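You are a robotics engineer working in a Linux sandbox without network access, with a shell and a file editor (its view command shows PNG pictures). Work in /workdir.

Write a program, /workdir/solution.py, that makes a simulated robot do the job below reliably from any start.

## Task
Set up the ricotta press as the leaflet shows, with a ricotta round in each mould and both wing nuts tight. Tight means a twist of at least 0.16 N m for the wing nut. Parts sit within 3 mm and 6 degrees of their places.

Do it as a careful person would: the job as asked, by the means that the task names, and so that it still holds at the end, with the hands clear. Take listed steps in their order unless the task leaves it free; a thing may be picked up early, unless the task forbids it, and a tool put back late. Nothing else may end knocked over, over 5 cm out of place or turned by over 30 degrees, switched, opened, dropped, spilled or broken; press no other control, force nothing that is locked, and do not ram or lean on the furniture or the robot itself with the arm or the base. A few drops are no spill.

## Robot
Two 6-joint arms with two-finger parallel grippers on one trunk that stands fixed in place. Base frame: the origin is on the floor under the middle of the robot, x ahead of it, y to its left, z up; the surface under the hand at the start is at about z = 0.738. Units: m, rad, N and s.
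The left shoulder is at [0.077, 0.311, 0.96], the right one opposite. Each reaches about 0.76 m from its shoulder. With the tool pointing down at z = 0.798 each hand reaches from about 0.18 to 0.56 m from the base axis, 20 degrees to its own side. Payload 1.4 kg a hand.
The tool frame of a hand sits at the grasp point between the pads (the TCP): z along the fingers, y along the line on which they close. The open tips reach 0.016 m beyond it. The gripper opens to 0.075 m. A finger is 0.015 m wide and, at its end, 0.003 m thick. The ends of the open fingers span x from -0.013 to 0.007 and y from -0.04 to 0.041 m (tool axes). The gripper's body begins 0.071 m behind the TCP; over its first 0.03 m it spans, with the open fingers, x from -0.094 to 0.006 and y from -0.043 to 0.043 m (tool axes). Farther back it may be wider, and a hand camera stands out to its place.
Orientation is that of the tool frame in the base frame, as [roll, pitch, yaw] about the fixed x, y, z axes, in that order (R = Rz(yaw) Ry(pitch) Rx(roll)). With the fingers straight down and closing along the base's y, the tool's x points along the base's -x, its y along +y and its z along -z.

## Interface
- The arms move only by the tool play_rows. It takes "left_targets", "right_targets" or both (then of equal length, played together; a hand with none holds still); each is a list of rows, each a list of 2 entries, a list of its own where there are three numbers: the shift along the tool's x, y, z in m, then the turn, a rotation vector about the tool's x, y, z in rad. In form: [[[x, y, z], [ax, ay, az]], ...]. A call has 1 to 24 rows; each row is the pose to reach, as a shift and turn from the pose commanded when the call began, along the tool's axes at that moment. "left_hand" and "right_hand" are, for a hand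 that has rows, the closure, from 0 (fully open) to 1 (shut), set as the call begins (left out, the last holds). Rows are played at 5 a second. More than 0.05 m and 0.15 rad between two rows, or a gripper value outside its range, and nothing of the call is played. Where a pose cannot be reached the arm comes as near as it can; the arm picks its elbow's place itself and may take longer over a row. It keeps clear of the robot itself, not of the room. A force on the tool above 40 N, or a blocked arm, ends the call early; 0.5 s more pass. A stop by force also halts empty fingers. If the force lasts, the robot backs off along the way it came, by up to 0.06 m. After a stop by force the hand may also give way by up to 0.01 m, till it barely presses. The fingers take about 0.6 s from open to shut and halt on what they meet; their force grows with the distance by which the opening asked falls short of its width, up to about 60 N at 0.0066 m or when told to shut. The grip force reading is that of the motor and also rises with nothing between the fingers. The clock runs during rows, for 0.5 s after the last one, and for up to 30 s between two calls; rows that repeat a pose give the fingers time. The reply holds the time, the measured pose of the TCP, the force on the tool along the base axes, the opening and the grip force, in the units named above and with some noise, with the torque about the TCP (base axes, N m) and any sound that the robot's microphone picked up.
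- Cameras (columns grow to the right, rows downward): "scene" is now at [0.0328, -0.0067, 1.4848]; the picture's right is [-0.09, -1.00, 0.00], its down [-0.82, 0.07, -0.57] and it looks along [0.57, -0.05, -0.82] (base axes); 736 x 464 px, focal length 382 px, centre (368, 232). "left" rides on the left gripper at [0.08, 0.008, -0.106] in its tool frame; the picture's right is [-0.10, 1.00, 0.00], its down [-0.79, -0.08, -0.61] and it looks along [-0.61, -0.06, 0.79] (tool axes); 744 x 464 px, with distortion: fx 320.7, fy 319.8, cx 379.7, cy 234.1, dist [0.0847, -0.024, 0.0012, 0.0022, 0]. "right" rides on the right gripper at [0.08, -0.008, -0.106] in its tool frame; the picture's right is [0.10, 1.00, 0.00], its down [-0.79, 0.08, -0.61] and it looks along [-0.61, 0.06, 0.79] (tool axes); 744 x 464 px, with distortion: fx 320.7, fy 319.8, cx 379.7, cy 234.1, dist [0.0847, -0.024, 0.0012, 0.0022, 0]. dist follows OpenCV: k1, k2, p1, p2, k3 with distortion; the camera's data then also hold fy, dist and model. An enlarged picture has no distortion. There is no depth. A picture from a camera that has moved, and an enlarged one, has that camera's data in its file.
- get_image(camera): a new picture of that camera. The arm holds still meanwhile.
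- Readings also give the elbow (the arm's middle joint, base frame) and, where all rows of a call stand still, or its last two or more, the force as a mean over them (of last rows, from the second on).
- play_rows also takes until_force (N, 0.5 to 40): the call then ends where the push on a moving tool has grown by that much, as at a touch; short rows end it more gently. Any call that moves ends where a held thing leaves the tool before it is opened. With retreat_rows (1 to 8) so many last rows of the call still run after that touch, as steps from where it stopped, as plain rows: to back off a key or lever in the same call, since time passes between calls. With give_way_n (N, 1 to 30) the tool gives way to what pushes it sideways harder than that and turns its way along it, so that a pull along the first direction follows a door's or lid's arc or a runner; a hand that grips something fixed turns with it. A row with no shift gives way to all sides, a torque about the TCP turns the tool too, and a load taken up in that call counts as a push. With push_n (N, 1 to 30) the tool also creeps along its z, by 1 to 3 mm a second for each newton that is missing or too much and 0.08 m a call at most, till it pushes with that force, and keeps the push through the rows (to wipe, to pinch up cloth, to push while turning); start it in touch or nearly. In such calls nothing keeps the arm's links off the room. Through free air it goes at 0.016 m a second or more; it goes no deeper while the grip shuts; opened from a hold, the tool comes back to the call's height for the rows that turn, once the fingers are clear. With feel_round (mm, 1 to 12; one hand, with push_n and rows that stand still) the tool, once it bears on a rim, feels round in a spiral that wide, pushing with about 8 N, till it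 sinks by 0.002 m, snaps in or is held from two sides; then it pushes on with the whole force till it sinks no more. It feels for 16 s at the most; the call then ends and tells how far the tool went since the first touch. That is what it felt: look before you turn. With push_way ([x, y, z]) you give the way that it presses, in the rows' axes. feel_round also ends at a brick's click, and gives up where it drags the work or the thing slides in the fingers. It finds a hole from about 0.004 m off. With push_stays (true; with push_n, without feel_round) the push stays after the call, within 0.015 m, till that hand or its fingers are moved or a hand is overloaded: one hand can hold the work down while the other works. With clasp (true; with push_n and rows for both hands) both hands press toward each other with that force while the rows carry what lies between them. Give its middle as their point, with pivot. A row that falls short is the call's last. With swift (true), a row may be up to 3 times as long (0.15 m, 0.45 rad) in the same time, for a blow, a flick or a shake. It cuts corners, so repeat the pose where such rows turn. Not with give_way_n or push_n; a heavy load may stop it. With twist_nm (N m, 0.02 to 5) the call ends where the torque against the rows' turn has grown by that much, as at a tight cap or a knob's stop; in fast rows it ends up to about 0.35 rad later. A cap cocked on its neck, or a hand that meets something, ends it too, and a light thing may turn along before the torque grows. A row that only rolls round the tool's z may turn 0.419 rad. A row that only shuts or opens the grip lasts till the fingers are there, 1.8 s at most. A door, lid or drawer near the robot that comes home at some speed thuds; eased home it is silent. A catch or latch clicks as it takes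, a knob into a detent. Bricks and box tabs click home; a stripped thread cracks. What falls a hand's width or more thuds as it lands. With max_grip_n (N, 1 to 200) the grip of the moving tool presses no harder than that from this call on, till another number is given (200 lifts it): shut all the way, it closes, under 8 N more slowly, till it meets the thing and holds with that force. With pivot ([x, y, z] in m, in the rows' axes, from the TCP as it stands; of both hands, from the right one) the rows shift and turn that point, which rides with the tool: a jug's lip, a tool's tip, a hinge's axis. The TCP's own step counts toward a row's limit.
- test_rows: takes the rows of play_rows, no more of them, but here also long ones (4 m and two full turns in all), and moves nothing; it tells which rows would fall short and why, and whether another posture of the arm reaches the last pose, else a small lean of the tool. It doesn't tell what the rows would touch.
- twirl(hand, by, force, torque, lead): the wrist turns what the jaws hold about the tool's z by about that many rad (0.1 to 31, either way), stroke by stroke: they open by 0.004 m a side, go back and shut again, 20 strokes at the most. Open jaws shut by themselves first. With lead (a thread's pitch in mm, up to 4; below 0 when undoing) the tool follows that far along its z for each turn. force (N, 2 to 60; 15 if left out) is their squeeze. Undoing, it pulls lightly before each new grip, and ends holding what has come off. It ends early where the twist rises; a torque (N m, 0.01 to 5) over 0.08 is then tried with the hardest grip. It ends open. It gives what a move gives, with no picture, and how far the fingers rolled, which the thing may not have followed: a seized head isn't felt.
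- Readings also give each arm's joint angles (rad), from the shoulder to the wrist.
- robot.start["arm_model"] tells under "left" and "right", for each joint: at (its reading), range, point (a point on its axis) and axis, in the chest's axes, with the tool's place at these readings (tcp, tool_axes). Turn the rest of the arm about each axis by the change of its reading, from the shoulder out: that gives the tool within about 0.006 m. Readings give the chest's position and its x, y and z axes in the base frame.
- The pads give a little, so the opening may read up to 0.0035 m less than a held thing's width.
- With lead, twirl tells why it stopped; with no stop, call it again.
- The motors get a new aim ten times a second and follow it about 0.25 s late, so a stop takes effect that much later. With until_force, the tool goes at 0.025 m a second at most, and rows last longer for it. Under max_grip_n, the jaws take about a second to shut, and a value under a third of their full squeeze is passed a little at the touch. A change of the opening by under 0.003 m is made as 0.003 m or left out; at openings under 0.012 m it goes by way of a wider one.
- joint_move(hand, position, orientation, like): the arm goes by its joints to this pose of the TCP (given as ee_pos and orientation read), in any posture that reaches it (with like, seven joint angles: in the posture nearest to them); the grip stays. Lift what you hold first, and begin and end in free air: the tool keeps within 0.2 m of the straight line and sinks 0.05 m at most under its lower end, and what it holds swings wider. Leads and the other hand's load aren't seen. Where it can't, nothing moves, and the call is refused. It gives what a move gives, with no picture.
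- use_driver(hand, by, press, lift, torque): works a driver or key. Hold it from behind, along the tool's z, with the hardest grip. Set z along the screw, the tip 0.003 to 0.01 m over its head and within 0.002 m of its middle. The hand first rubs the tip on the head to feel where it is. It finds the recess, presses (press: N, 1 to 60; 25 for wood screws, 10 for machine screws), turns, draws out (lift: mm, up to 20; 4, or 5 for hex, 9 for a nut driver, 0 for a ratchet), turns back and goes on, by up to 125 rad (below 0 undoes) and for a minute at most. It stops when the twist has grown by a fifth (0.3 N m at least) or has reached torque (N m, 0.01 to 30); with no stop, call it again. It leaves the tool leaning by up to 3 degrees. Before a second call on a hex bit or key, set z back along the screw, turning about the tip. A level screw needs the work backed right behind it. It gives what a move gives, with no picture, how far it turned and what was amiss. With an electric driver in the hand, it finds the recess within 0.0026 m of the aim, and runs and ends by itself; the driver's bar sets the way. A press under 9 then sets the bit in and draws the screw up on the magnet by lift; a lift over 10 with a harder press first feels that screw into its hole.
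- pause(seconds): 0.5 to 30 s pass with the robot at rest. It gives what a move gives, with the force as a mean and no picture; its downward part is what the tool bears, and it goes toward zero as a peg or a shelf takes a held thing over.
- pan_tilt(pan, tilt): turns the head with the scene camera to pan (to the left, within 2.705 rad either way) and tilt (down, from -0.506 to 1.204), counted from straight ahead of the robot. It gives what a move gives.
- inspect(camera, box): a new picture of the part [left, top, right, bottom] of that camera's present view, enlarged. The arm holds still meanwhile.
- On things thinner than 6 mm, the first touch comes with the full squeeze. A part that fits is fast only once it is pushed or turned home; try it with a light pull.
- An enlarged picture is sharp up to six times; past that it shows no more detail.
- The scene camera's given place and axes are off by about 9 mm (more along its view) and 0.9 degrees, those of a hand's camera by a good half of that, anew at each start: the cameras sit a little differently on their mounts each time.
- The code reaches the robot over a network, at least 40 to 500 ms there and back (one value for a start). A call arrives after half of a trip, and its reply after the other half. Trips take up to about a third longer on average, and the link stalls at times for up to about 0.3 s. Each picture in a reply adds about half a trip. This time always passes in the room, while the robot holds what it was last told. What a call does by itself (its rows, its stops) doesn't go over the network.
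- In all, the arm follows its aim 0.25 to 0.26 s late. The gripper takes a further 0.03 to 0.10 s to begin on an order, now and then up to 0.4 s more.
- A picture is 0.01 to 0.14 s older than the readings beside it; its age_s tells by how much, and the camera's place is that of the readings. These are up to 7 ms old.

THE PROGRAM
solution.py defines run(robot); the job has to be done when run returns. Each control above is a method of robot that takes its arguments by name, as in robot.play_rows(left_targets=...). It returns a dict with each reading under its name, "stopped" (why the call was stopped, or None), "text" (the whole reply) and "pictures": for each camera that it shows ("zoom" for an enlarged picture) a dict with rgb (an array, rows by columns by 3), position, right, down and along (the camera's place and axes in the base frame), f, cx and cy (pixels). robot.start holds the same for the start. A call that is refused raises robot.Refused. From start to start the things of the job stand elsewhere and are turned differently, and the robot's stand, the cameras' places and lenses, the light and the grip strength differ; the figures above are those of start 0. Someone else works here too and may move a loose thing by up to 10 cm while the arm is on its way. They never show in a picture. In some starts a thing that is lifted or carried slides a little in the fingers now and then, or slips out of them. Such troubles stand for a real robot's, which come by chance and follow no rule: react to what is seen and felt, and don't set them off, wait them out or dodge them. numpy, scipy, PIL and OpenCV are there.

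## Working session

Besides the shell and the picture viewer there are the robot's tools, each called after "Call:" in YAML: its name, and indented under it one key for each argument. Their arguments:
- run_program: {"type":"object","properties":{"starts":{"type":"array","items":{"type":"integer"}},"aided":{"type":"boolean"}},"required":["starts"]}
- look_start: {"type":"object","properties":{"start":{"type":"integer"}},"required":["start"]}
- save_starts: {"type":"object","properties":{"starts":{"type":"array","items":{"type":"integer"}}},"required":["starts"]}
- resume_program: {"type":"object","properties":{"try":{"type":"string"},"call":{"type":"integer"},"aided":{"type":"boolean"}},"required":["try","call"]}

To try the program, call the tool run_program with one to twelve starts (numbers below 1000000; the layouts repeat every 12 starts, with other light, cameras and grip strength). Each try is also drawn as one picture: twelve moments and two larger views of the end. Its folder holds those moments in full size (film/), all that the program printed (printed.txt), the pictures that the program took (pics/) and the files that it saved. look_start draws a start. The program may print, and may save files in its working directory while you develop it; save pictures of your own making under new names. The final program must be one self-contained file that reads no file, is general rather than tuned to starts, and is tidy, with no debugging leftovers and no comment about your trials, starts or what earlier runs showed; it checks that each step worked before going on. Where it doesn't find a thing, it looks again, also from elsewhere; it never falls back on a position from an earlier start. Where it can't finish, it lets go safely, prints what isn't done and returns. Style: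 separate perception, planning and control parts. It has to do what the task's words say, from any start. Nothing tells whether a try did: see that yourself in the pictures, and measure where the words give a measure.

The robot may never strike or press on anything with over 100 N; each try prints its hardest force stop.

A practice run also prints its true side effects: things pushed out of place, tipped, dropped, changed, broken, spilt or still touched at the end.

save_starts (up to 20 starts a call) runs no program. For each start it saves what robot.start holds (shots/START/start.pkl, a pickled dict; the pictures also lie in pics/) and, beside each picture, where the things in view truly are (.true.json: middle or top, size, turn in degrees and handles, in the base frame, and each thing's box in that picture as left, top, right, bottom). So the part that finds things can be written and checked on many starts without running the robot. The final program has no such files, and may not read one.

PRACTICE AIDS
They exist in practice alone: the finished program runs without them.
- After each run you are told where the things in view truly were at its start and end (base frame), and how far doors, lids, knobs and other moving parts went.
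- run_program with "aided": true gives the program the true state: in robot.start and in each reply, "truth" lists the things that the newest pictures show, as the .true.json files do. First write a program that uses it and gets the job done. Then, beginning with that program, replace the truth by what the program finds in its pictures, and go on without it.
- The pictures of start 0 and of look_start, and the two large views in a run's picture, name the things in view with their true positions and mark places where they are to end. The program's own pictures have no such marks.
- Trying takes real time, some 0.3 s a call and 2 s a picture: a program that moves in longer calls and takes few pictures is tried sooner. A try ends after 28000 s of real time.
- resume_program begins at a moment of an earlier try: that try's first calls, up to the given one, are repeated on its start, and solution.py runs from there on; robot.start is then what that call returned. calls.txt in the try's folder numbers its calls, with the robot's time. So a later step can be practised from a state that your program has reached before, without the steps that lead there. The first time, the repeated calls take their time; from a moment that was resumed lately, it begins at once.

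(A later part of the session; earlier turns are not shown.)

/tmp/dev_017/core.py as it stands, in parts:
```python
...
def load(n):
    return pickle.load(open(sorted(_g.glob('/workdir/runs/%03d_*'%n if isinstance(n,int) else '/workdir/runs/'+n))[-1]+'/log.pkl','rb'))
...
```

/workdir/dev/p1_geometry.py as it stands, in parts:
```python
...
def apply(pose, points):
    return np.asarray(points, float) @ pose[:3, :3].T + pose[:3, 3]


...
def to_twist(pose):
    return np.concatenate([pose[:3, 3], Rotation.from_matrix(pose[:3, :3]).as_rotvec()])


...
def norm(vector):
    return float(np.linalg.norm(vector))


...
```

```bash
cd /workdir/dev; cat p8_*.py p9_*.py
```

```text
# ----------------------------------------------------------------------------
# Control: what one arm does with the help of its camera
# ----------------------------------------------------------------------------
GRIP_FORCE = {"mould": 14, "round": 4, "follower": 25, "bar": 45, "spacer": 25, "nut": 40, "rod": 60}
PAD_GIVE = 0.9 * MM
NUT_START = 8.0
SNUG_TWIST, FIRM_TWIST, FULL_TWIST = 0.12, 0.2, 0.28


class Worker:
    """One arm with its camera."""

    def __init__(self, link, side, bench, planner):
        self.bench, self.planner = bench, planner
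        self.hand = Hand(link, side)
        self.eye = Eye(self.hand, bench, link.robot.start["pictures"][side])

    def travel(self, goal):
        hand = self.hand
        hand.go(self.planner.route(hand, goal), 0.025 if hand.held else 0.032)
        hand.settle(goal, 5 * MM, tries=1)

    def park(self):
        goal = park_pose(self.hand.side)
        if apart(self.hand.pose, goal)[0] > 0.03:
            self.hand.go(self.planner.route(self.hand, goal), 0.025 if self.hand.held else 0.032)

    def break_off(self):
        """Get clear after trouble, keeping hold of a part that is still in the fingers."""
        hand = self.hand
        hand.relax()
        if hand.held and hand.opening < self.bench.size(WIDTH[hand.held.kind]) - 0.005:
            hand.held = None
        if hand.gripping and not hand.held:
            hand.open_to(hand.opening + 0.025)
        hand.doubt = np.maximum(hand.doubt, [0.006, 1.5 * DEG])
        for _ in range(3):
            try:
                return self.park()
            except Trouble:
                hand.nudge(0.03 * UP)

    def sight_press(self):
        """Find where the hand is from the press with all that is on it."""
        assembly = self.bench.assembly()
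        if not self.eye.locate(self.eye.view_of(box_around(assembly, 0.01 + self.hand.doubt[0])), assembly):
            raise Trouble("the press is not where it was")

    def sight(self, part):
        """Find a loose part from where the hand is, among its neighbours."""
        hand, eye, bench = self.hand, self.eye, self.bench
        others = [body for body in bench.loose if body is not part]
        group = [part] + [body for body in others if norm(body.place - part.place) < 0.14]
        view = eye.view_of(box_around([part], 0.03 + 2 * hand.doubt[0]))
        if not eye.locate(view, group, least=0.25):
            raise Trouble(f"the {part.kind} and its neighbours are not where they were")
        pose, score = eye.pinpoint(view, part, 0.005, others)
        if score < 0.35:
            raise Trouble(f"the {part.kind} is not where it was")
        part.pose = pose

    def close_in(self, goal):
        """Cover the last stretch to a grip without a shake."""
        hand = self.hand
        hand.go([between(hand.pose, goal, 1 - 0.004 / max(apart(hand.pose, goal)[0], 0.004))], 0.008)
        for _ in range(2):
            if apart(hand.pose, goal)[0] > MM:
                hand.go([goal], 0.004)

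    def take(self, part, grasp):
        """Grip a loose part; tells the width between the fingers."""
        hand, bench = self.hand, self.bench

        def tool():
            return self.planner.grip_pose(part.kind, part.pose, grasp.heading, grasp.tilt)

        hand.open_to(self.planner.jaw_gap(part.kind))
        self.travel(backed_off(tool(), LOOK_DISTANCE))
        self.sight(part)
        hand.settle(backed_off(tool(), GRIP_DEPTH[part.kind] * MM + 0.02))
        self.sight(part)
        self.close_in(tool())
        grasp_in_tool = inverse(hand.pose) @ part.pose
        width = hand.shut(GRIP_FORCE[part.kind]) + PAD_GIVE
        if abs(width - bench.size(WIDTH[part.kind])) > 1.5 * MM + (0.02 + 2 * bench.scale_doubt) * width:
            raise Trouble(f"the fingers did not close on the {part.kind}")
        bench.loose.remove(part)
        hand.held, hand.grasp = part, grasp_in_tool
        hand.grasp[1, 3] = 0
        return width

    def lift(self):
        hand = self.hand
        hand.go([raised(hand.pose, 0.03)], 0.008)
        self.check_grasp(self.eye.view_of(box_around([hand.carried()], 0.008)), 2.5 * MM)

    def check_grasp(self, view, spread):
        if self.eye.weigh_up_grasp(view, spread) < 0.3:
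            raise Trouble(f"the {self.hand.held.kind} is not seen in the fingers")

    def tool_for(self, place, heading=None):
        """The tool's pose that has the held part upright at place."""
        hand = self.hand
        tool = holding(hand.grasp, place, heading_of(hand.pose) if heading is None else heading)
        if hand.held.kind == "bar":
            tool = swung(tool, place, wrapped(yaw_of(self.bench.press.pose) - yaw_of(tool @ hand.grasp), np.pi))
        return tool

    def put(self, end):
        """Bring the held part into its seat and let go of it."""
        hand, bench, kind = self.hand, self.bench, self.hand.held.kind

        def peek():
            return self.tool_for(self.planner.peek_place(hand, kind, bench.mouth(kind, end), heading), heading)

        heading = self.planner.putting(hand, kind, hand.grasp, end)[1]
        self.travel(raised(peek(), 0.008))
        self.sight_press()
        for _ in range(4):
            hand.settle(peek())
            self.sight_seat(end)
            mouth = bench.mouth(kind, end)
            above = self.tool_for(mouth + 0.008 * UP)
            if hand.margin(above) < 0:
                raise Trouble(f"the {kind} lies too askew in the fingers")
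            hand.settle(above, 0.8 * MM, lever=0.15 if kind == "bar" else 0.04)
            if self.lower_into(end, mouth):
                return self.release(end)
            hand.relax()
            hand.nudge((mouth[2] + 0.014 - hand.carried().place[2]) * UP)
        raise Trouble(f"the {kind} does not go into its seat")

    def sight_seat(self, end):
        """Look closely at the held part and the seat under it."""
        hand, eye, bench, kind = self.hand, self.eye, self.bench, self.hand.held.kind
        mouth = bench.mouth(kind, end)
        if kind == "bar":
            points = box_around([bench.rod(each) for each in ENDS], 0.012)
        else:
            points = mouth + grid([-1, 1], [-1, 1], [-1, 0]) * (bench.size(WIDTH[kind]) / 2 + 0.012)
        view = eye.view_of(np.vstack([points, box_around([hand.carried()], 0.004)]))
        self.check_grasp(view, 1.5 * MM)
        if not eye.locate(view, bench.assembly()):
            raise Trouble("the press is not where it was")

    def lower_into(self, end, mouth):
        """Lower the held part, and work it loose where it sticks; tells whether it got home."""
        hand, kind = self.hand, self.hand.held.kind
        home = self.bench.seat(kind, end)[2, 3] + (0.008 if kind == "bar" else 0.004)
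        lowest = home - 0.016
        if kind == "round":
            tips = apply(hand.pose, PAD)[2] - tip_drop(lean_of(hand.pose @ FINGERS_DOWN))
            lowest = mouth[2] + 0.003 - (tips - hand.carried().place[2])
            home = lowest + 0.004
        elif kind == "nut":
            home = mouth[2] - 0.0035
        for radius in (0.005, 0.007, 0):
            self.sink(mouth, lowest)
            foot = hand.carried().place
            if foot[2] < home or not radius:
                return foot[2] < home and norm((foot - mouth)[:2]) < 0.007
            hand.play(spiralled(hand.pose, radius) if foot[2] > mouth[2] - 0.004 else shaken(hand.pose, 0.7))

    def sink(self, mouth, lowest):
        """Steer the held part down to the mouth, then let it slide on until it bears on something."""
        hand, follows = self.hand, True
        for _ in range(25):
            foot = hand.carried().place[2]
            if foot < lowest + 0.5 * MM or hand.strain[2] < (-0.012 if follows else -0.008):
                break
            step = min(2.5 * MM if abs(foot - mouth[2]) < 0.01 else 0.005, foot - lowest + 0.5 * MM)
            if foot > mouth[2] + MM:
                hand.go([self.tool_for([*mouth[:2], foot - step])], 0.004)
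            else:
                hand.nudge(-step * UP, step=0.003)
            follows = foot - hand.carried().place[2] > 0.4 * step

    def release(self, end):
        """Let go of the held part and see that it sits in its seat."""
        hand, bench, part = self.hand, self.bench, self.hand.carried()
        hand.relax()
        hand.open_to(self.planner.jaw_gap(part.kind))
        hand.held = None
        place = bench.seat(part.kind, end)[:3, 3] + bench.size(NUT_START) * (part.kind == "nut") * UP
        part.pose = upright(place, yaw_of(part.pose if part.kind == "nut" else bench.press.pose))
        bench.seated[part.kind, end] = part
        hand.go([backed_off(hand.pose, GRIP_DEPTH[part.kind] * MM + 0.025)], 0.012)
        self.sight_press()
        if not self.eye.confirm(part):
            del bench.seated[part.kind, end]
            raise Trouble(f"the {part.kind} does not sit in its seat")

    def screw(self, end):
        """Run a nut down its rod in half turns and tighten it; tells the twist reached."""
        hand, nut = self.hand, self.bench.seated["nut", end]
        tilt, frictions, snug = self.planner.turning(hand, nut)[0], [], False

        def tool():
            return self.planner.wound_up(hand, nut, tilt)

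        hand.open_to(FULL_OPENING)
        self.travel(raised(tool(), 0.03))
        self.sight_press()
        hand.settle(raised(tool(), 0.004))
        for _ in range(22):
            self.sight_nut(end)
            if apart(hand.pose, tool())[1] > 0.5:
                hand.swing(nut.place, self.swing_back(tool()), 0.14)
            if apart(hand.pose, tool())[0] > 2 * MM or apart(hand.pose, tool())[1] > 3 * DEG:
                hand.settle(tool())
            if abs(hand.shut(GRIP_FORCE["nut"]) + PAD_GIVE - self.bench.size(WIDTH["nut"])) > 3 * MM:
                raise Trouble("the fingers did not close on the nut")
            start = heading_of(hand.pose)
            stroke = self.swing_back(upright(nut.place, bearing(hand.side, nut.place) + STROKE[1]) @ FINGERS_DOWN)
            twist = self.tighten(nut, stroke, np.median(frictions or [0.08])) if snug else 0
            if not snug:
                snug = hand.swing(nut.place, stroke, 0.13, sink=1.5 * MM, twist_nm=SNUG_TWIST)
                frictions += [] if snug else [hand.read("moment")[2]]
            elif twist < SNUG_TWIST:
                snug = False
            turn = wrapped(heading_of(hand.pose) - start + np.pi / 2) - np.pi / 2
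            nut.pose = raised(swung(nut.pose, nut.place, turn + 15 * DEG * snug), 0.2 * MM * turn)
            hand.relax()
            hand.open_to(FULL_OPENING)
            if twist >= FIRM_TWIST:
                hand.go([raised(hand.pose, 0.03)], 0.012)
                return twist
            hand.swing(nut.place, self.swing_back(tool()), 0.28, swift=True)
        raise Trouble("the nut does not come tight")

    def swing_back(self, tool):
        """The turn about the vertical from the hand's heading to the tool's, by the way that the wrist allows."""
        ahead = bearing(self.hand.side, self.hand.place)
        return wrapped(heading_of(tool) - ahead) - wrapped(heading_of(self.hand.pose) - ahead)

    def sight_nut(self, end):
        """See where the nut is on its rod and how its wings stand."""
        bench, nut = self.bench, self.bench.seated["nut", end]
        view = self.eye.view_of(box_around([nut], 0.02))
        if not self.eye.locate(view, [nut, bench.seated["spacer", end], bench.seated["bar", 0]]):
            raise Trouble("the press is not where it was")
        fit = search([view], [nut], nut.pose, [0.3 * MM, 0.3 * MM, MM, 0.002, 0.002, 0.3],
                     [body for body in bench.assembly() if body is not nut], np.arange(-30, 31, 10) * DEG)
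        if fit.score < 0.3:
            raise Trouble("the nut is not to be seen on its rod")
        pose = fit.motion @ nut.pose
        nut.pose = upright([*nut.place[:2], pose[2, 3]], yaw_of(pose))

    def tighten(self, nut, stroke, friction):
        """Turn on in small steps until the twist is full or has been firm for a while; tells the twist."""
        twists = [0.0]
        for _ in range(int(abs(stroke) / (4 * DEG))):
            self.hand.swing(nut.place, -4 * DEG, 0.1, hold=3)
            twists.append(self.hand.read("moment")[2] - friction)
            if twists[-1] >= FULL_TWIST or sum(twist >= FIRM_TWIST for twist in twists) >= 5:
                return max(twists)
        return min(twists[-2:])

    def haul(self, end, presses):
        """Take the press by a rod and draw it through these poses."""
        hand, bench = self.hand, self.bench
        tools = self.planner.hauling(hand, end, presses)[0]
        hand.open_to(0.055)
        self.travel(backed_off(tools[0], 0.09))
        self.sight_press()
        hand.settle(backed_off(tools[0], 0.06), 3 * MM)
        self.close_in(tools[0])
        if not 0.004 < hand.shut(GRIP_FORCE["rod"]) < 0.011:
            raise Trouble("the fingers did not close on the rod")
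        foot = hand.place[2]
        while hand.place[2] < foot + 0.004 and hand.strain[2] < 0.04:
            hand.nudge(0.008 * UP)
        start = hand.pose
        path = [displaced(start, difference(tool, tools[0])) for tool in tools]
        hand.play(poses_along(path, 0.008, 0.05))
        for _ in range(2):
            miss = (path[-1][:3, 3] - hand.place) * [1, 1, 0]
            if norm(miss) > 0.004 and norm(hand.strain[:2]) < 0.04:
                hand.nudge(miss * min(1.0, 0.02 / norm(miss)))
        hand.nudge(-hand.strain[2] * UP)
        hand.relax()
        hand.open_to(0.055)
        bench.move_press(presses[-1])
        hand.go([backed_off(hand.pose, 0.075)], 0.015)

# ----------------------------------------------------------------------------
# The job
# ----------------------------------------------------------------------------
ORDER = ("mould", "round", "follower", "bar", "spacer", "nut")


class Job:
    def __init__(self, robot):
        self.link, self.bench = Link(robot), Bench()
        self.planner = Planner(self.bench)
        self.workers = [Worker(self.link, side, self.bench, self.planner) for side in SIDES]
        self.surveyor, self.twists = None, {}

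    def start_up(self):
        for worker in self.workers:
            goal = park_pose(worker.hand.side)
            worker.hand.go([goal])
            worker.hand.settle(goal, tries=1)
            worker.eye.calibrate()
        self.surveyor = Surveyor(self.link, self.bench)
        self.survey()

    def survey(self):
        for worker in self.workers:
            worker.park()
        self.surveyor.survey_press()
        self.surveyor.survey_trays()
        self.surveyor.survey_parts()

    def bring_press_near(self):
        """Draw the press to where both arms reach it; tells whether it had to be moved."""
        for moves in range(7):
            move = None if self.bench.seated else HaulPlanner(self.bench).next_move()
            if move is None:
                break
            worker = max(self.workers, key=lambda each: self.planner.hauling(each.hand, *move)[1])
            worker.haul(*move)
            worker.park()
            self.surveyor.survey_press()
        return moves > 0

    def open_seats(self, kind):
        return [end for end in ([0] if kind == "bar" else ENDS) if (kind, end) not in self.bench.seated]

    def choose(self, kind):
        """The worker, the part, the seat and the grasp to go on with, so that the next part has a good way too."""
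        bench, options = self.bench, {}
        parts, ends = [body for body in bench.loose if body.kind == kind], self.open_seats(kind)
        if not parts:
            raise Trouble(f"no {kind} is to be seen")
        for part in parts:
            for end in ends:
                grasps = [(self.planner.grasp(worker.hand, part, end), worker) for worker in self.workers]
                options[part, end] = max(grasps, key=lambda entry: entry[0].worth)

        def merit(pair):
            worths = [options[other][0].worth for other in options
                      if other == pair or (other[0] is not pair[0] and other[1] != pair[1])]
            return min(worths), -options[pair][0].worth

        part, end = max(options, key=merit)
        return options[part, end][1], part, end, options[part, end][0]

    def clear_for(self, worker):
        for other in self.workers:
            if other is not worker:
                other.park()

    def install(self, kind):
        for worker in self.workers:
            if worker.hand.held:
                return worker.put(max(self.open_seats(kind), key=lambda end: self.planner.putting(
                    worker.hand, kind, worker.hand.grasp, end)[0]))
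        worker, part, end, grasp = self.choose(kind)
        self.clear_for(worker)
        width = worker.take(part, grasp)
        if kind == "mould" and self.bench.scale_doubt > 0.01:
            self.rescale(width / (WIDTH[kind] * MM), worker.hand)
        worker.lift()
        worker.put(end)

    def tighten(self, end):
        nut = self.bench.seated["nut", end]
        worker = max(self.workers, key=lambda each: self.planner.turning(each.hand, nut)[1])
        self.clear_for(worker)
        self.twists[end] = worker.screw(end)

    def work(self):
        if self.bring_press_near():
            self.survey()
        for kind in ORDER:
            while self.open_seats(kind):
                self.install(kind)
        for end in ENDS:
            if end not in self.twists:
                self.tighten(end)
        self.clear_for(None)

    def recover(self):
        for worker in self.workers:
            worker.break_off()
        self.survey()

    def run(self):
        self.start_up()
        for _ in range(4):
            try:
                return self.work()
            except Trouble as trouble:
                print(f"Trouble: {trouble}.")
                self.recover()

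    def rescale(self, scale, hand):
        """Take the parts' size from the width of a gripped one."""
        eye, factor = self.surveyor.eye, scale / self.bench.scale
        self.bench.rescale(scale, eye)
        self.bench.scale_doubt = 0.005
        hand.held.shape = self.bench.shapes[hand.held.kind]
        for worker in self.workers:
            worker.hand.offset += (factor - 1) * (worker.hand.place - eye)
            worker.hand.doubt = np.maximum(worker.hand.doubt, [0.005, DEG])
```

```bash
cd /workdir/dev; cat core.py dbg.py ed.py replay.py sheet.py
```

```text
import glob as _g, pickle, sys, os
for _f in sorted(_g.glob('/workdir/dev/p[0-9]_*.py')):
    exec(compile(open(_f).read(),_f,'exec'))
np.set_printoptions(precision=4,suppress=True,linewidth=170)
from sheet import sheet
def load(n):
    return pickle.load(open(sorted(_g.glob('/workdir/runs/%03d_*'%n if isinstance(n,int) else '/workdir/runs/'+n))[-1]+'/log.pkl','rb'))
def draw(view,bodies,others=(),im=None,col=(0,0,255),k=1,spacing=7):
    if im is None: im=cv2.resize((255*(view.rgb[:,:,::-1]/255.)**0.75).astype(np.uint8),None,fx=k,fy=k,interpolation=cv2.INTER_CUBIC)
    if bodies:
      for p in view.outline(bodies,others,spacing)[1]:
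        cv2.circle(im,tuple(np.round(((p+.5)*k-.5)*16).astype(int)),12,col,-1,cv2.LINE_AA,4)
    return im
import core,pickle,sys,os,time,traceback
from core import *
NAME={'cheese mould':'mould','ricotta round':'round','wooden follower':'follower','pressing bar':'bar','rod spacer':'spacer','wing nut':'nut','press base':'press'}
class Rec:
    def __init__(s,robot):
        s._r=robot;s.start=robot.start;s.Refused=robot.Refused;s.log=[('start',{},robot.start)];s.truth=robot.start.get('truth',[]);s.n=0
    def __getattr__(s,n):
        if n.startswith('__'): raise AttributeError(n)
        def f(**kw):
            r=getattr(s._r,n)(**kw);s.n+=1;s.log.append((n,kw,{k:v for k,v in r.items() if k!='pictures'}))
            if 'pictures' in r and r['pictures']: s.pic=r['pictures'];s.truth=r.get('truth',[])
            if r.get('stopped'): say('   STOP',n,r['stopped'])
            if 'heard' in r['text'].lower() or 'sound' in r['text'].lower(): say('   SOUND',[l for l in r['text'].splitlines() if 'heard' in l.lower() or 'sound' in l.lower()])
            return r
        return f
    def save(s): pickle.dump(s.log,open('log.pkl','wb'));pickle.dump(FITS,open('fits.pkl','wb'))
R=[None];FITS=[]
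def say(*a):
    with open('dbg.txt','a') as f: print('%4d'%R[0].n,*a,file=f)
def mm(x,d=1): return np.round(np.array(x)*1e3,d)
def tw(T): return np.round(to_twist(T)*[1e3,1e3,1e3,57.3,57.3,57.3],1)
def truth(kind=None): return [(NAME.get(t['name']),t['centre'],t['yaw'],t['tilt']) for t in R[0].truth if NAME.get(t['name']) and kind in(None,NAME.get(t['name']))]
def install(robot):
    R[0]=rec=Rec(robot);os.makedirs('fit',exist_ok=True)
    real=core.search;count=[0]
    def search(views,bodies,frame,spread,*a,**k):
        f=real(views,bodies,frame,spread,*a,**k);v=views[0];who=sys._getframe(1).f_code.co_name
        if who=='calibrate': return f
        others=a[0] if a else k.get('others',())
        moved=[b.at(f.motion@b.pose) for b in bodies]
        if not hasattr(v,'im'): v.im=draw(v,[]);v.tag='%04d'%rec.n;v.row=0
        v.im=draw(v,moved,others,im=v.im,col={'locate':(0,0,255),'weigh_up_grasp':(0,255,0)}.get(who,(255,0,0)));v.row+=1
        cv2.putText(v.im,'%s %.2f'%(who,f.score),(5,20+18*v.row),0,.5,(0,255,255),1)
        cv2.imwrite('fit/%s.jpg'%v.tag,v.im)
        P=bodies[0].place
        FITS.append(dict(n=rec.n,who=who,pose=v.pose,screens=v.screens,bodies=[b.at(b.pose) for b in bodies],frame=frame,spread=spread,others=[b.at(b.pose) for b in others],fit=f))
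        say('   fit %-14s %-8s %d sc %.2f n %3d cost %4.1f'%(who,bodies[0].kind,len(bodies),f.score,f.count,f.cost),mm(apply(f.motion,P)-P),tw(f.motion)[3:])
        return f
    core.search=search
    return rec
def state(h,tag=''):
    say(tag,h.side,'p',mm(h.place),'ori',np.round(np.degrees(Rotation.from_matrix((h.pose@FINGERS_DOWN)[:3,:3]).as_euler('xyz')),1),'strain',mm(h.strain[:3]),np.round(h.strain[3:]*57.3,1),'F',h.read('force'),'M',h.read('moment'),'op',mm(h.opening))
Link.__getstate__=lambda s:{'readings':{k:v for k,v in s.readings.items() if k!='pictures'}}
def restore(path,robot,link_of):
    st=pickle.load(open('/workdir/runs/'+path,'rb'));link=link_of(st);link.robot=robot;link.readings.update(robot.start);return st
def guarded(main):
    def run(robot):
        robot=install(robot)
        try: main(robot)
        except Exception: say(traceback.format_exc());print(traceback.format_exc()[-600:])
        finally: robot.save()
    return run
def trace(cls,*names):
    for name in names:
        def wrap(f,name=name):
            def g(s,*a,**k):
                h=getattr(s,'hand',s if isinstance(s,Hand) else None)
                if name=='recover': say('TROUBLE',traceback.format_exc(limit=-3))
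                if name in LOUD: say('>>',name,*[x for x in a if isinstance(x,(str,int))])
                r=f(s,*a,**k)
                if name in AFTER: AFTER[name](s,a,r)
                return r
            return g
        setattr(cls,name,wrap(getattr(cls,name)))
def rel(s,kind,end):
    b=s.bench;P=inverse(b.press.pose)@b.seated[kind,end].pose;return mm(P[:3,3]/b.scale),round(lean_of(P)/DEG,1)
def true_rel():
    T=[t for t in R[0].truth if t['name']=='press base']
    if not T: return ''
    p=T[0];s=p['size'][0]/.24;P=inverse(upright([*p['centre'][:2],p['foot_top_z'][0]],p['yaw']*DEG))
    return [(NAME[t['name']],mm(apply(P,[*t['centre'][:2],t['foot_top_z'][0]])/s,0).tolist(),t['tilt']) for t in R[0].truth if NAME.get(t['name'],'press')!='press' and t['foot_top_z'][0]>p['foot_top_z'][0]+.015]
LOUD={'take','put','haul','install','release','screw','recover'}
AFTER=dict(
 settle=lambda s,a,r: say('   settle',mm(difference(a[0],s.pose)[:3]),np.round(difference(a[0],s.pose)[3:]/DEG,1)),
 close_in=lambda s,a,r: say('   close_in',mm(difference(a[0],s.hand.pose)[:3]),'strain',mm(s.hand.strain[:3])),
 take=lambda s,a,r: say('   took',a[0].kind,'width',mm(r),'expected',mm(s.bench.size(WIDTH[a[0].kind])),'true',[mm(t['size'][1]) for t in R[0].truth if NAME.get(t['name'])==a[0].kind][:1],'grasp',tw(s.hand.grasp)),
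 sink=lambda s,a,r: say('   sink foot-mouth',mm(s.hand.carried().place-a[0]),'z/s',mm((s.hand.carried().place[2]-s.bench.press.place[2])/s.bench.scale),'strain',mm(s.hand.strain[:3]),'F',s.hand.read('force')),
 release=lambda s,a,r: say('   seated',list(s.bench.seated)[-1],rel(s,*list(s.bench.seated)[-1])[0],'true',[t[1:] for t in true_rel() if t[0]==list(s.bench.seated)[-1][0]]),
 choose=lambda s,a,r: say('   choose',r[0].hand.side,mm(r[1].place,0),r[2],np.round(np.degrees([r[3].heading,r[3].tilt])),round(r[3].worth,2)),
 survey_press=lambda s,a,r: say('   press',mm(s.bench.press.place,0),round(yaw_of(s.bench.press.pose)/DEG),'scale %.3f'%s.bench.scale,truth('press')),
 survey_parts=lambda s,a,r: say('   parts',[b.kind[0] for b in s.bench.loose],len(s.bench.trays)),
 haul=lambda s,a,r: say('   hauled',s.hand.side,mm(a[1][0][:2,3],0),'->',mm(a[1][-1][:2,3],0),round(yaw_of(a[1][-1])/DEG)),
 swing=lambda s,a,r: say('     swing %.0f'%(a[1]/DEG),r,'strain',mm(s.strain[:3]),round(s.strain[5]/DEG,1),'Mz',s.read('moment')[2],'op',mm(s.opening)),
 sight_nut=lambda s,a,r: say('   nut z/s',mm((s.bench.seated['nut',a[0]].place[2]-s.bench.press.place[2])/s.bench.scale),round(yaw_of(s.bench.seated['nut',a[0]].pose)/DEG),[(t[1][2],t[2]) for t in truth('nut')],truth('press')),
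 screw=lambda s,a,r: say('   screwed',a[0],round(r,2)),
 install=lambda s,a,r: checkpoint(s,a[0]),
 recover=lambda s,a,r: (say('   truth',truth()),checkpoint(s,'recovered')),
 bring_press_near=lambda s,a,r: checkpoint(s,'near'),
 calibrate=lambda s,a,r: say('   calibrate',r,tw(s.correction)),
)
for cls in (Hand,Worker,Job,Surveyor,Eye): trace(cls,*[n for n in set(AFTER)|LOUD if n in vars(cls)])
def checkpoint(job,name):
    pickle.dump(job,open('ck_%d_%s.pkl'%(R[0].n+getattr(job,'n0',0),name),'wb'))
def resume_job(path,robot):
    job=restore(path,robot,lambda j:j.link);job.n0=int(path.split('ck_')[1].split('_')[0]);return job
class F:
    def __init__(s,n): s.p='/workdir/dev/'+n;s.s=open(s.p).read()
    def __enter__(s): return s
    def __exit__(s,e,*a):
        if not e: open(s.p,'w').write(s.s)
    def rep(s,a,b,n=1):
        assert s.s.count(a)>=1 and (n==0 or s.s.count(a)==n),(s.s.count(a),a);s.s=s.s.replace(a,b)
    def cut(s,a,b,new=''):
        i=s.s.index(a);j=s.s.index(b,i+1) if b else len(s.s);s.s=s.s[:i]+new+s.s[j:]
"""python3 replay.py RUN : re-run RUN's solution.py against its logged replies; dumps every search() to /tmp/fits_RUN.pkl"""
import sys,os,pickle,importlib.util
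sys.path.insert(0,'/workdir/dev')
import core,dbg
class Fake:
    class Refused(Exception): pass
    def __init__(s,log): s.start=log[0][2];s.log=log;s.i=0
    def __getattr__(s,n):
        if n.startswith('__'): raise AttributeError(n)
        def f(**k):
            if s.i+1>=len(s.log): raise SystemExit('end at %d'%s.i)
            if s.log[s.i+1][0]!=n:
                if n=='play_rows': return {'stopped':None,'text':''}
                while s.log[s.i+1][0]!=n: s.i+=1;s.link.readings.update(s.log[s.i][2])
            s.i+=1;dbg.R[0].n=s.i-1
            return s.log[s.i][2]
        return f
def with_pictures(run):
    import glob,json,cv2
    log=core.load(run)
    def pic(f):
        p=json.load(open(f));p['rgb']=cv2.imread(f[:-4]+'png')[:,:,::-1].copy();return p
    files=sorted(glob.glob('/workdir/runs/%s/pics/*.json'%run),key=lambda f:int(os.path.basename(f).split('_')[0]))
    files=[f for f in files if 'true' not in f and not os.path.basename(f).startswith('000')]
    idx=[i for i,e in enumerate(log) if e[0] in('inspect','get_image')]
    for i,f in zip(idx,files[-len(idx):]):
        log[i][2]['pictures']={'zoom' if log[i][0]=='inspect' else log[i][1]['camera']:pic(f)}
    return log
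def replay(run,src=None,first=0):
    log=with_pictures(run);first=int(first)
    if first: log=[('start',{},{**log[0][2],**[e[2] for e in log[:first+1] if 'left_ee_pos' in e[2]][-1]})]+log[first+1:]
    call=core.Link.call
    def c(s,*a,**k): Fake.link=s;return call(s,*a,**k)
    core.Link.call=c
    d='/tmp/replay_'+run;os.makedirs(d,exist_ok=True);os.chdir(d)
    if os.path.exists('dbg.txt'): os.remove('dbg.txt')
    fits=[];real=core.search
    def search(views,bodies,frame,spread,*a,**k):
        f=real(views,bodies,frame,spread,*a,**k);v=views[0]
        import copy;w=copy.copy(v);w._slopes=None;w.__dict__.pop('im',None)
        fits.append(dict(n=dbg.R[0].n,who=sys._getframe(2).f_code.co_name,view=w,bodies=[b.at(b.pose) for b in bodies],frame=frame,spread=spread,others=[b.at(b.pose) for b in (a[0] if a else k.get('others',()))],fit=f,truth=dbg.R[0].truth))
        return f
    core.search=search
    g={};exec(compile(open(src or '/workdir/runs/%s/solution.py'%run).read(),'s','exec'),g)
    try: g['run'](Fake(log))
    except SystemExit as e: print(e)
    pickle.dump(fits,open('/tmp/fits_%s_%d.pkl'%(run,first),'wb'));print(run,len(fits))
if __name__=='__main__': replay(*sys.argv[1:])
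import cv2,sys,numpy as np
def sheet(files,out,cols=2,w=736):
    ims=[]
    for f in files:
        im=cv2.imread(f) if isinstance(f,str) else f
        h=int(w*464/736); k=min(w/im.shape[1],h/im.shape[0])
        im=cv2.resize(im,None,fx=k,fy=k,interpolation=cv2.INTER_AREA)
        c=np.zeros((h,w,3),np.uint8);c[:im.shape[0],:im.shape[1]]=im[:h,:w]
        if isinstance(f,str): cv2.putText(c,f.split('/')[-1][:-4],(5,16),0,0.5,(0,255,255),1)
        ims.append(c)
    while len(ims)%cols: ims.append(np.zeros_like(ims[0]))
    cv2.imwrite(out,np.vstack([np.hstack(ims[i:i+cols]) for i in range(0,len(ims),cols)]))
if __name__=='__main__':
    sheet(sys.argv[4:],sys.argv[1],int(sys.argv[2]),int(sys.argv[3]))
```

View /workdir/start0/pics/000_scene.png

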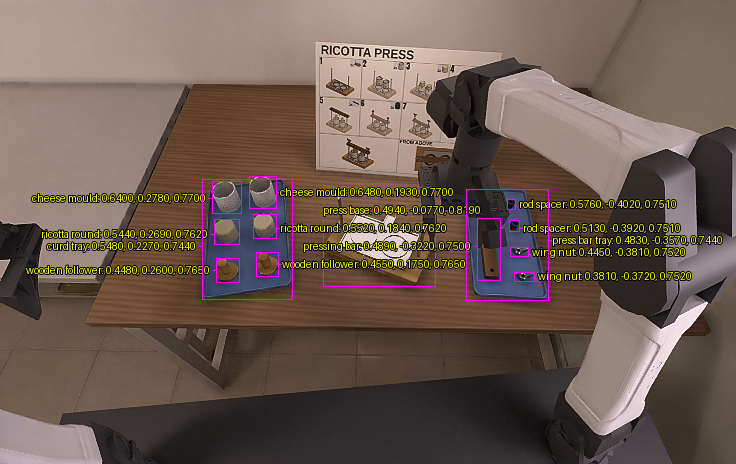

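```bash
cd /workdir; ls; ls runs | tail -40 | tr '\n' ' '; df -h /workdir /tmp; ls /tmp/dev_017 /tmp/bias.py; grep -n "swing\|nut z\|screwed" runs/017_start108/dbg.txt | tail -50 | cut -c1-170
```

```text
dev
pics
runs
shots
solution.py
start0
009_start11 009_start2 009_start3 009_start4 009_start5 009_start6 009_start7 009_start8 009_start9 010_start3 011_start3 012_start3 013_start3 013_start5 014_start5 015_start5 016_start5 017_start108 017_start109 017_start110 017_start111 017_start112 017_start113 017_start114 017_start115 017_start116 017_start117 017_start118 017_start119 018_start120 018_start121 018_start122 018_start123 018_start124 018_start127 019_start120 020_start121 021_start122 022_start123 023_start124 Filesystem      Size  Used Avail Use% Mounted on
/dev/vda        252G  3.2G   78G   4% /
/dev/vda        252G  3.2G   78G   4% /
/tmp/bias.py

/tmp/dev_017:
__pycache__
cad.py
core.py
dbg.py
kin0.py
kin1.py
lib0.py
old
p1_geometry.py
p2_arm.py
p3_fit.py
p4_shapes.py
p5_bench.py
p6_hand.py
p7_plan.py
p8_skills.py
p9_job.py
plot.py
replay.py
sheet.py
truthbench.py
441: 707      swing 180 False strain [-1.3  1.2  2.9] 0.5 Mz -0.01 op 75.0
444: 708    nut z/s 166.8 -121 [(0.903, 56.0), (0.896, 177.0)] [('press', [0.386, -0.018, 0.819], 85.0, 0)]
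446: 713      swing -184 False strain [ 2.1  0.1 -2.6] -0.9 Mz 0.05 op 15.4
447: 716      swing 180 False strain [1.2 1.9 2.2] 0.5 Mz 0.0 op 75.0
450: 717    nut z/s 166.3 55 [(0.903, -127.0), (0.896, 177.0)] [('press', [0.386, -0.018, 0.819], 85.0, 0)]
452: 722      swing -181 False strain [-0.2  0.3 -2. ] -0.9 Mz 0.06 op 15.4
453: 725      swing 180 False strain [-0.1  2.9  0.4] 0.6 Mz -0.01 op 75.0
456: 726    nut z/s 166.0 -126 [(0.902, 54.0), (0.896, 177.0)] [('press', [0.386, -0.018, 0.819], 85.0, 0)]
458: 731      swing -179 False strain [-0.2  0.3 -1.7] -0.7 Mz 0.03 op 15.4
459: 734      swing 180 False strain [0.7 2.2 2.2] 0.5 Mz -0.03 op 74.5
462: 735    nut z/s 165.4 56 [(0.901, -124.0), (0.896, 177.0)] [('press', [0.386, -0.018, 0.819], 85.0, 0)]
463: 739      swing -180 False strain [-0.2  1.3 -1.5] -0.8 Mz 0.06 op 15.4
464: 742      swing 182 False strain [0.3 2.3 1.9] 0.6 Mz -0.04 op 75.0
467: 743    nut z/s 164.2 -119 [(0.901, 59.0), (0.896, 177.0)] [('press', [0.386, -0.018, 0.819], 85.0, 0)]
469: 749      swing -187 False strain [-0.8 -0.3 -3.5] -0.8 Mz 0.06 op 15.4
470: 752      swing 180 False strain [-0.3  2.2  0.3] 0.6 Mz -0.02 op 75.0
473: 753    nut z/s 163.9 53 [(0.9, -128.0), (0.896, 177.0)] [('press', [0.386, -0.018, 0.819], 85.0, 0)]
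475: 758      swing -178 False strain [ 0.5 -0.  -3.4] -0.6 Mz 0.03 op 15.4
476: 761      swing 180 False strain [0.7 1.1 3.2] 0.5 Mz -0.02 op 75.0
479: 762    nut z/s 163.0 -125 [(0.9, 55.0), (0.896, 177.0)] [('press', [0.386, -0.018, 0.819], 85.0, 0)]
481: 769      swing -181 False strain [ 0.5 -0.5 -3.7] -0.7 Mz 0.06 op 15.4
482: 772      swing 180 False strain [0.7 2.7 1.8] 0.8 Mz -0.07 op 75.0
485: 773    nut z/s 161.9 58 [(0.899, -124.0), (0.896, 177.0)] [('press', [0.386, -0.018, 0.819], 85.0, 0)]
487: 778      swing -184 False strain [-1.9 -1.2 -3. ] -0.6 Mz 0.07 op 15.4
488: 781      swing 180 False strain [-2.3  1.9 -0.3] 0.4 Mz -0.01 op 75.0
491: 782    nut z/s 161.8 -124 [(0.899, 53.0), (0.896, 177.0)] [('press', [0.386, -0.017, 0.819], 85.0, 0)]
493: 788      swing -181 False strain [ 2.5  0.8 -2.7] -0.7 Mz 0.1 op 15.4
494: 791      swing 180 False strain [1.8 2.9 3.5] 0.5 Mz -0.04 op 75.0
497: 792    nut z/s 161.5 53 [(0.898, -127.0), (0.896, 177.0)] [('press', [0.386, -0.017, 0.819], 85.0, 0)]
499: 799      swing -178 False strain [-0.   0.3 -2.1] -0.7 Mz 0.09 op 15.4
500: 802      swing 180 False strain [-0.1  1.4  2.7] 0.1 Mz 0.01 op 75.0
503: 803    nut z/s 160.9 -125 [(0.897, 55.0), (0.896, 177.0)] [('press', [0.386, -0.017, 0.819], 85.0, 0)]
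505: 808      swing -181 False strain [ 1.4 -0.3 -3. ] -0.8 Mz 0.07 op 15.4
506: 811      swing 180 False strain [1.6 1.1 1.8] 0.4 Mz 0.0 op 75.0
509: 812    nut z/s 160.0 59 [(0.897, -124.0), (0.896, 177.0)] [('press', [0.386, -0.017, 0.819], 85.0, 0)]
512: 819      swing -184 True strain [0. 0. 0.] 0.0 Mz -0.08 op 15.4
513: 822      swing 15 False strain [ 0.7  1.1 -2.7] 0.0 Mz 0.0 op 74.5
516: 823    nut z/s 159.4 -69 [(0.896, 111.0), (0.896, 177.0)] [('press', [0.386, -0.017, 0.819], 85.0, 0)]
518: 827      swing -4 False strain [-0.2  0.2 -2.2] -1.5 Mz 0.13 op 15.4
519: 828      swing -4 False strain [-0.4  0.2 -2.1] -1.4 Mz 0.12 op 15.4
520: 829      swing -4 False strain [-0.6  0.1 -2.1] -1.4 Mz 0.06 op 15.4
521: 830      swing -4 False strain [-0.6 -0.2 -2.2] -1.9 Mz 0.1 op 15.2
522: 831      swing -4 False strain [-0.7 -0.5 -2.1] -2.0 Mz 0.21 op 15.2
523: 832      swing -4 False strain [-0.8 -0.5 -2. ] -2.1 Mz 0.19 op 15.2
524: 833      swing -4 False strain [-0.9 -0.6 -2. ] -2.4 Mz 0.24 op 15.4
525: 834      swing -4 False strain [-1.1 -0.7 -2. ] -2.3 Mz 0.28 op 15.4
526: 835      swing -4 False strain [-1.3 -0.7 -2.1] -2.8 Mz 0.3 op 15.4
527: 836      swing -4 False strain [-1.5 -0.7 -2.1] -2.7 Mz 0.28 op 15.4
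528: 837      swing -4 False strain [-1.7 -0.3 -2.1] -4.3 Mz 0.67 op 15.6
529: 840    screwed 1 0.61
```

```bash
cd /workdir; grep -n "pan_tilt" /tmp/dev_017/p5_bench.py; grep -h "calibrate" runs/01[78]*/dbg.txt | awk '{print $3}' | sort | uniq -c; cat > /tmp/shifts.py <<'E'
import sys,glob,pickle;sys.path.insert(0,'/workdir/dev')
from core import *
rows=[]
for d in sorted(glob.glob('/workdir/runs/%s_*'%sys.argv[1])):
    for f in pickle.load(open(d+'/fits.pkl','rb')):
        if f['who']!='locate': continue
        P=f['bodies'][0].place;sh=apply(f['fit'].motion,P)-P
        if f['spread'][0]>0.005: rows.append((f['bodies'][0].kind=='press',f['spread'][0]>0.012,norm(sh[:2])*1e3,sh[2]*1e3,f['fit'].cost,f['fit'].score))
rows=np.array(rows)
for a in (0,1):
  for b in (0,1):
    r=rows[(rows[:,0]==a)&(rows[:,1]==b)]
    if len(r): print('press' if a else 'part','first' if b else 'later',len(r),'xy',np.percentile(r[:,2],[50,90,99,100]).round(1),'z',np.percentile(abs(r[:,3]),[50,90,100]).round(1),'cost',np.percentile(r[:,4],[50,90,100]).round(1),'score',np.percentile(r[:,5],[0,10,50]).round(2))
E
python3 /tmp/shifts.py 017; cat runs/018_start127/printed.txt | tail; ls runs/018_start127
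```

```text
107:        link.call("pan_tilt", pan=0.0, tilt=1.0)
     36 True
part later 277 xy [ 0.8 11.  24.6 29.8] z [0.5 3.1 9.2] cost [ 0.2  2.9 14.5] score [0.34 0.46 0.57]
part first 1 xy [14.6 14.6 14.6 14.6] z [8.7 8.7 8.7] cost [1.2 1.2 1.2] score [0.55 0.55 0.55]
press later 239 xy [ 2.8 12.8 26.2 35.9] z [1.2 4.  7.6] cost [ 0.7  3.  14.4] score [0.39 0.51 0.55]
press first 21 xy [13.1 22.7 29.9 31.5] z [ 7.3 14.1 16.1] cost [1.3 2.6 3.6] score [0.45 0.48 0.57]
calls.txt
ck_58_near.pkl
dbg.txt
drops.pkl
film
film.png
fit
fits.pkl
log.pkl
pics
printed.txt
solution.py
```

```bash
cd /workdir; cat > /tmp/shifts2.py <<'E'
import sys,glob,pickle;sys.path.insert(0,'/workdir/dev')
from core import *
for d in sorted(glob.glob('/workdir/runs/%s_*'%sys.argv[1])):
    for f in pickle.load(open(d+'/fits.pkl','rb')):
        if f['who']!='locate': continue
        P=f['bodies'][0].place;sh=apply(f['fit'].motion,P)-P
        H=f['frame'][:3,3];hs=apply(f['fit'].motion,H)-H
        if f['spread'][0]<0.012 and max(norm(sh),norm(hs))>float(sys.argv[2])*1e-3: print(d[-3:],f['n'],f['bodies'][0].kind,len(f['bodies']),(sh*1e3).round(),(hs*1e3).round(),(to_twist(f['fit'].motion)[3:]/DEG).round(1),round(f['fit'].cost,1),round(f['fit'].score,2))
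E
python3 /tmp/shifts2.py 017 16
```

```text
108 343 press 9 [12. 13.  4.] [ 9. 10.  3.] [ 0.8 -0.6 -0.4] 2.8 0.55
108 378 spacer 4 [-16. -20.  -2.] [-13. -13.  -2.] [-3.6  1.8 -0.6] 9.5 0.73
108 391 press 10 [19. 25.  5.] [17. 15. 10.] [ 2.6 -1.3 -1.2] 10.5 0.55
108 420 spacer 2 [-23. -19.  -4.] [-20. -12.  -4.] [-3.9  1.9 -0.2] 12.8 0.74
108 434 press 11 [20. 16.  7.] [14.  7.  3.] [ 2.6 -1.8  0.7] 6.4 0.61
108 465 nut 2 [-21.  -5.  -3.] [-16.  -3.  -4.] [-1.1  3.2  1.6] 7.9 0.48
108 479 press 12 [33. 15.  7.] [21. 10.  9.] [ 1.3 -4.1 -1.7] 14.4 0.6
108 503 nut 1 [-21. -12.  -9.] [-20. -11.  -9.] [-0.3  0.6  2.2] 9.0 0.58
108 516 press 13 [15. 13.  8.] [10.  7.  5.] [ 1.9 -1.2 -0.9] 3.9 0.58
109 362 press 10 [-11.  23.   0.] [-8.  8.  7.] [3.7 1.1 0.7] 6.9 0.69
109 395 spacer 2 [ 11. -18.  -7.] [  8. -13.  -7.] [-3.2 -1.8 -0.1] 7.7 0.69
109 408 press 11 [-6. 13.  7.] [-3.  6.  3.] [1.9 0.4 0.8] 2.1 0.48
109 450 press 12 [-6. 25.  4.] [-4. 13.  9.] [3.1 0.7 0.2] 6.5 0.6
109 473 nut 1 [ 11. -17.  -9.] [  8. -10.  -9.] [-3.8 -1.8  0.2] 8.7 0.48
109 485 press 13 [-8. 15.  5.] [-1.  5.  1.] [2.5 1.  1.6] 3.4 0.51
110 206 round 4 [16.  1. -0.] [14. -2. -0.] [ 0.7 -1.3  5.7] 13.1 0.36
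110 400 bar 5 [-10.   9.  -3.] [-11.  11.  -4.] [-0.2 -0.8 -1.2] 3.8 0.58
110 482 press 10 [13. 10.  4.] [7. 4. 7.] [ 1.5 -1.8 -0.6] 3.2 0.74
110 568 press 12 [19.  6.  8.] [11.  2.  9.] [ 0.9 -2.5 -1. ] 5.2 0.71
112 208 mould 3 [ 2. 19.  1.] [ 1.  9. -0.] [ 4.6 -0.8  0.8] 8.0 0.64
114 590 press 10 [26.  5. -3.] [11. -2.  0.] [ 1.7 -3.5  0. ] 6.4 0.7
114 623 spacer 3 [-17.   1.   1.] [-14.   2.   2.] [-0.6  1.8 -0. ] 3.5 0.72
114 681 press 12 [23.  4.  1.] [12. -1.  3.] [ 1.1 -3.2 -0.8] 5.6 0.66
114 704 nut 1 [-18.   1.  -4.] [-16.  -0.  -4.] [0.6 1.6 1.7] 4.9 0.57
115 313 follower 1 [14. 17.  6.] [10. 15.  6.] [ 1.5 -2.2  0. ] 23.4 0.06
118 78 press 3 [15.  5.  3.] [11.  6.  3.] [-0.6 -2.2 -0.7] 3.8 0.61
118 104 mould 3 [-22. -18.  -0.] [-18. -13.   0.] [-2.1  2.1  0. ] 8.8 0.67
118 116 press 4 [17. 11. -4.] [12. 11. -4.] [ 0.  -3.9 -2.4] 10.1 0.47
118 142 round 4 [-15. -14.  -2.] [-12.  -8.  -2.] [-2.7  1.3  0.1] 5.4 0.5
118 156 press 5 [14. 11.  3.] [12. 10.  2.] [ 0.7 -0.4 -1.5] 4.0 0.55
118 184 round 3 [-18. -16.   1.] [-15. -13.   1.] [-1.4  1.3 -0. ] 6.2 0.69
118 198 press 6 [15. 16. -0.] [14. 14.  0.] [ 0.9 -0.4  0. ] 5.0 0.61
118 223 follower 2 [-12. -14.  -4.] [ -7. -14.  -4.] [0.3 2.1 1.8] 5.7 0.44
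118 236 press 7 [19. 14.  4.] [14. 13.  4.] [ 0.4 -1.6 -1.3] 6.0 0.55
118 263 follower 1 [-15. -11.   1.] [-15.  -8.   1.] [-1.4  0.2 -0. ] 4.1 0.61
119 67 press 3 [-6. 15. -3.] [-3. 10. -2.] [1.2 0.8 0.3] 2.0 0.6
```

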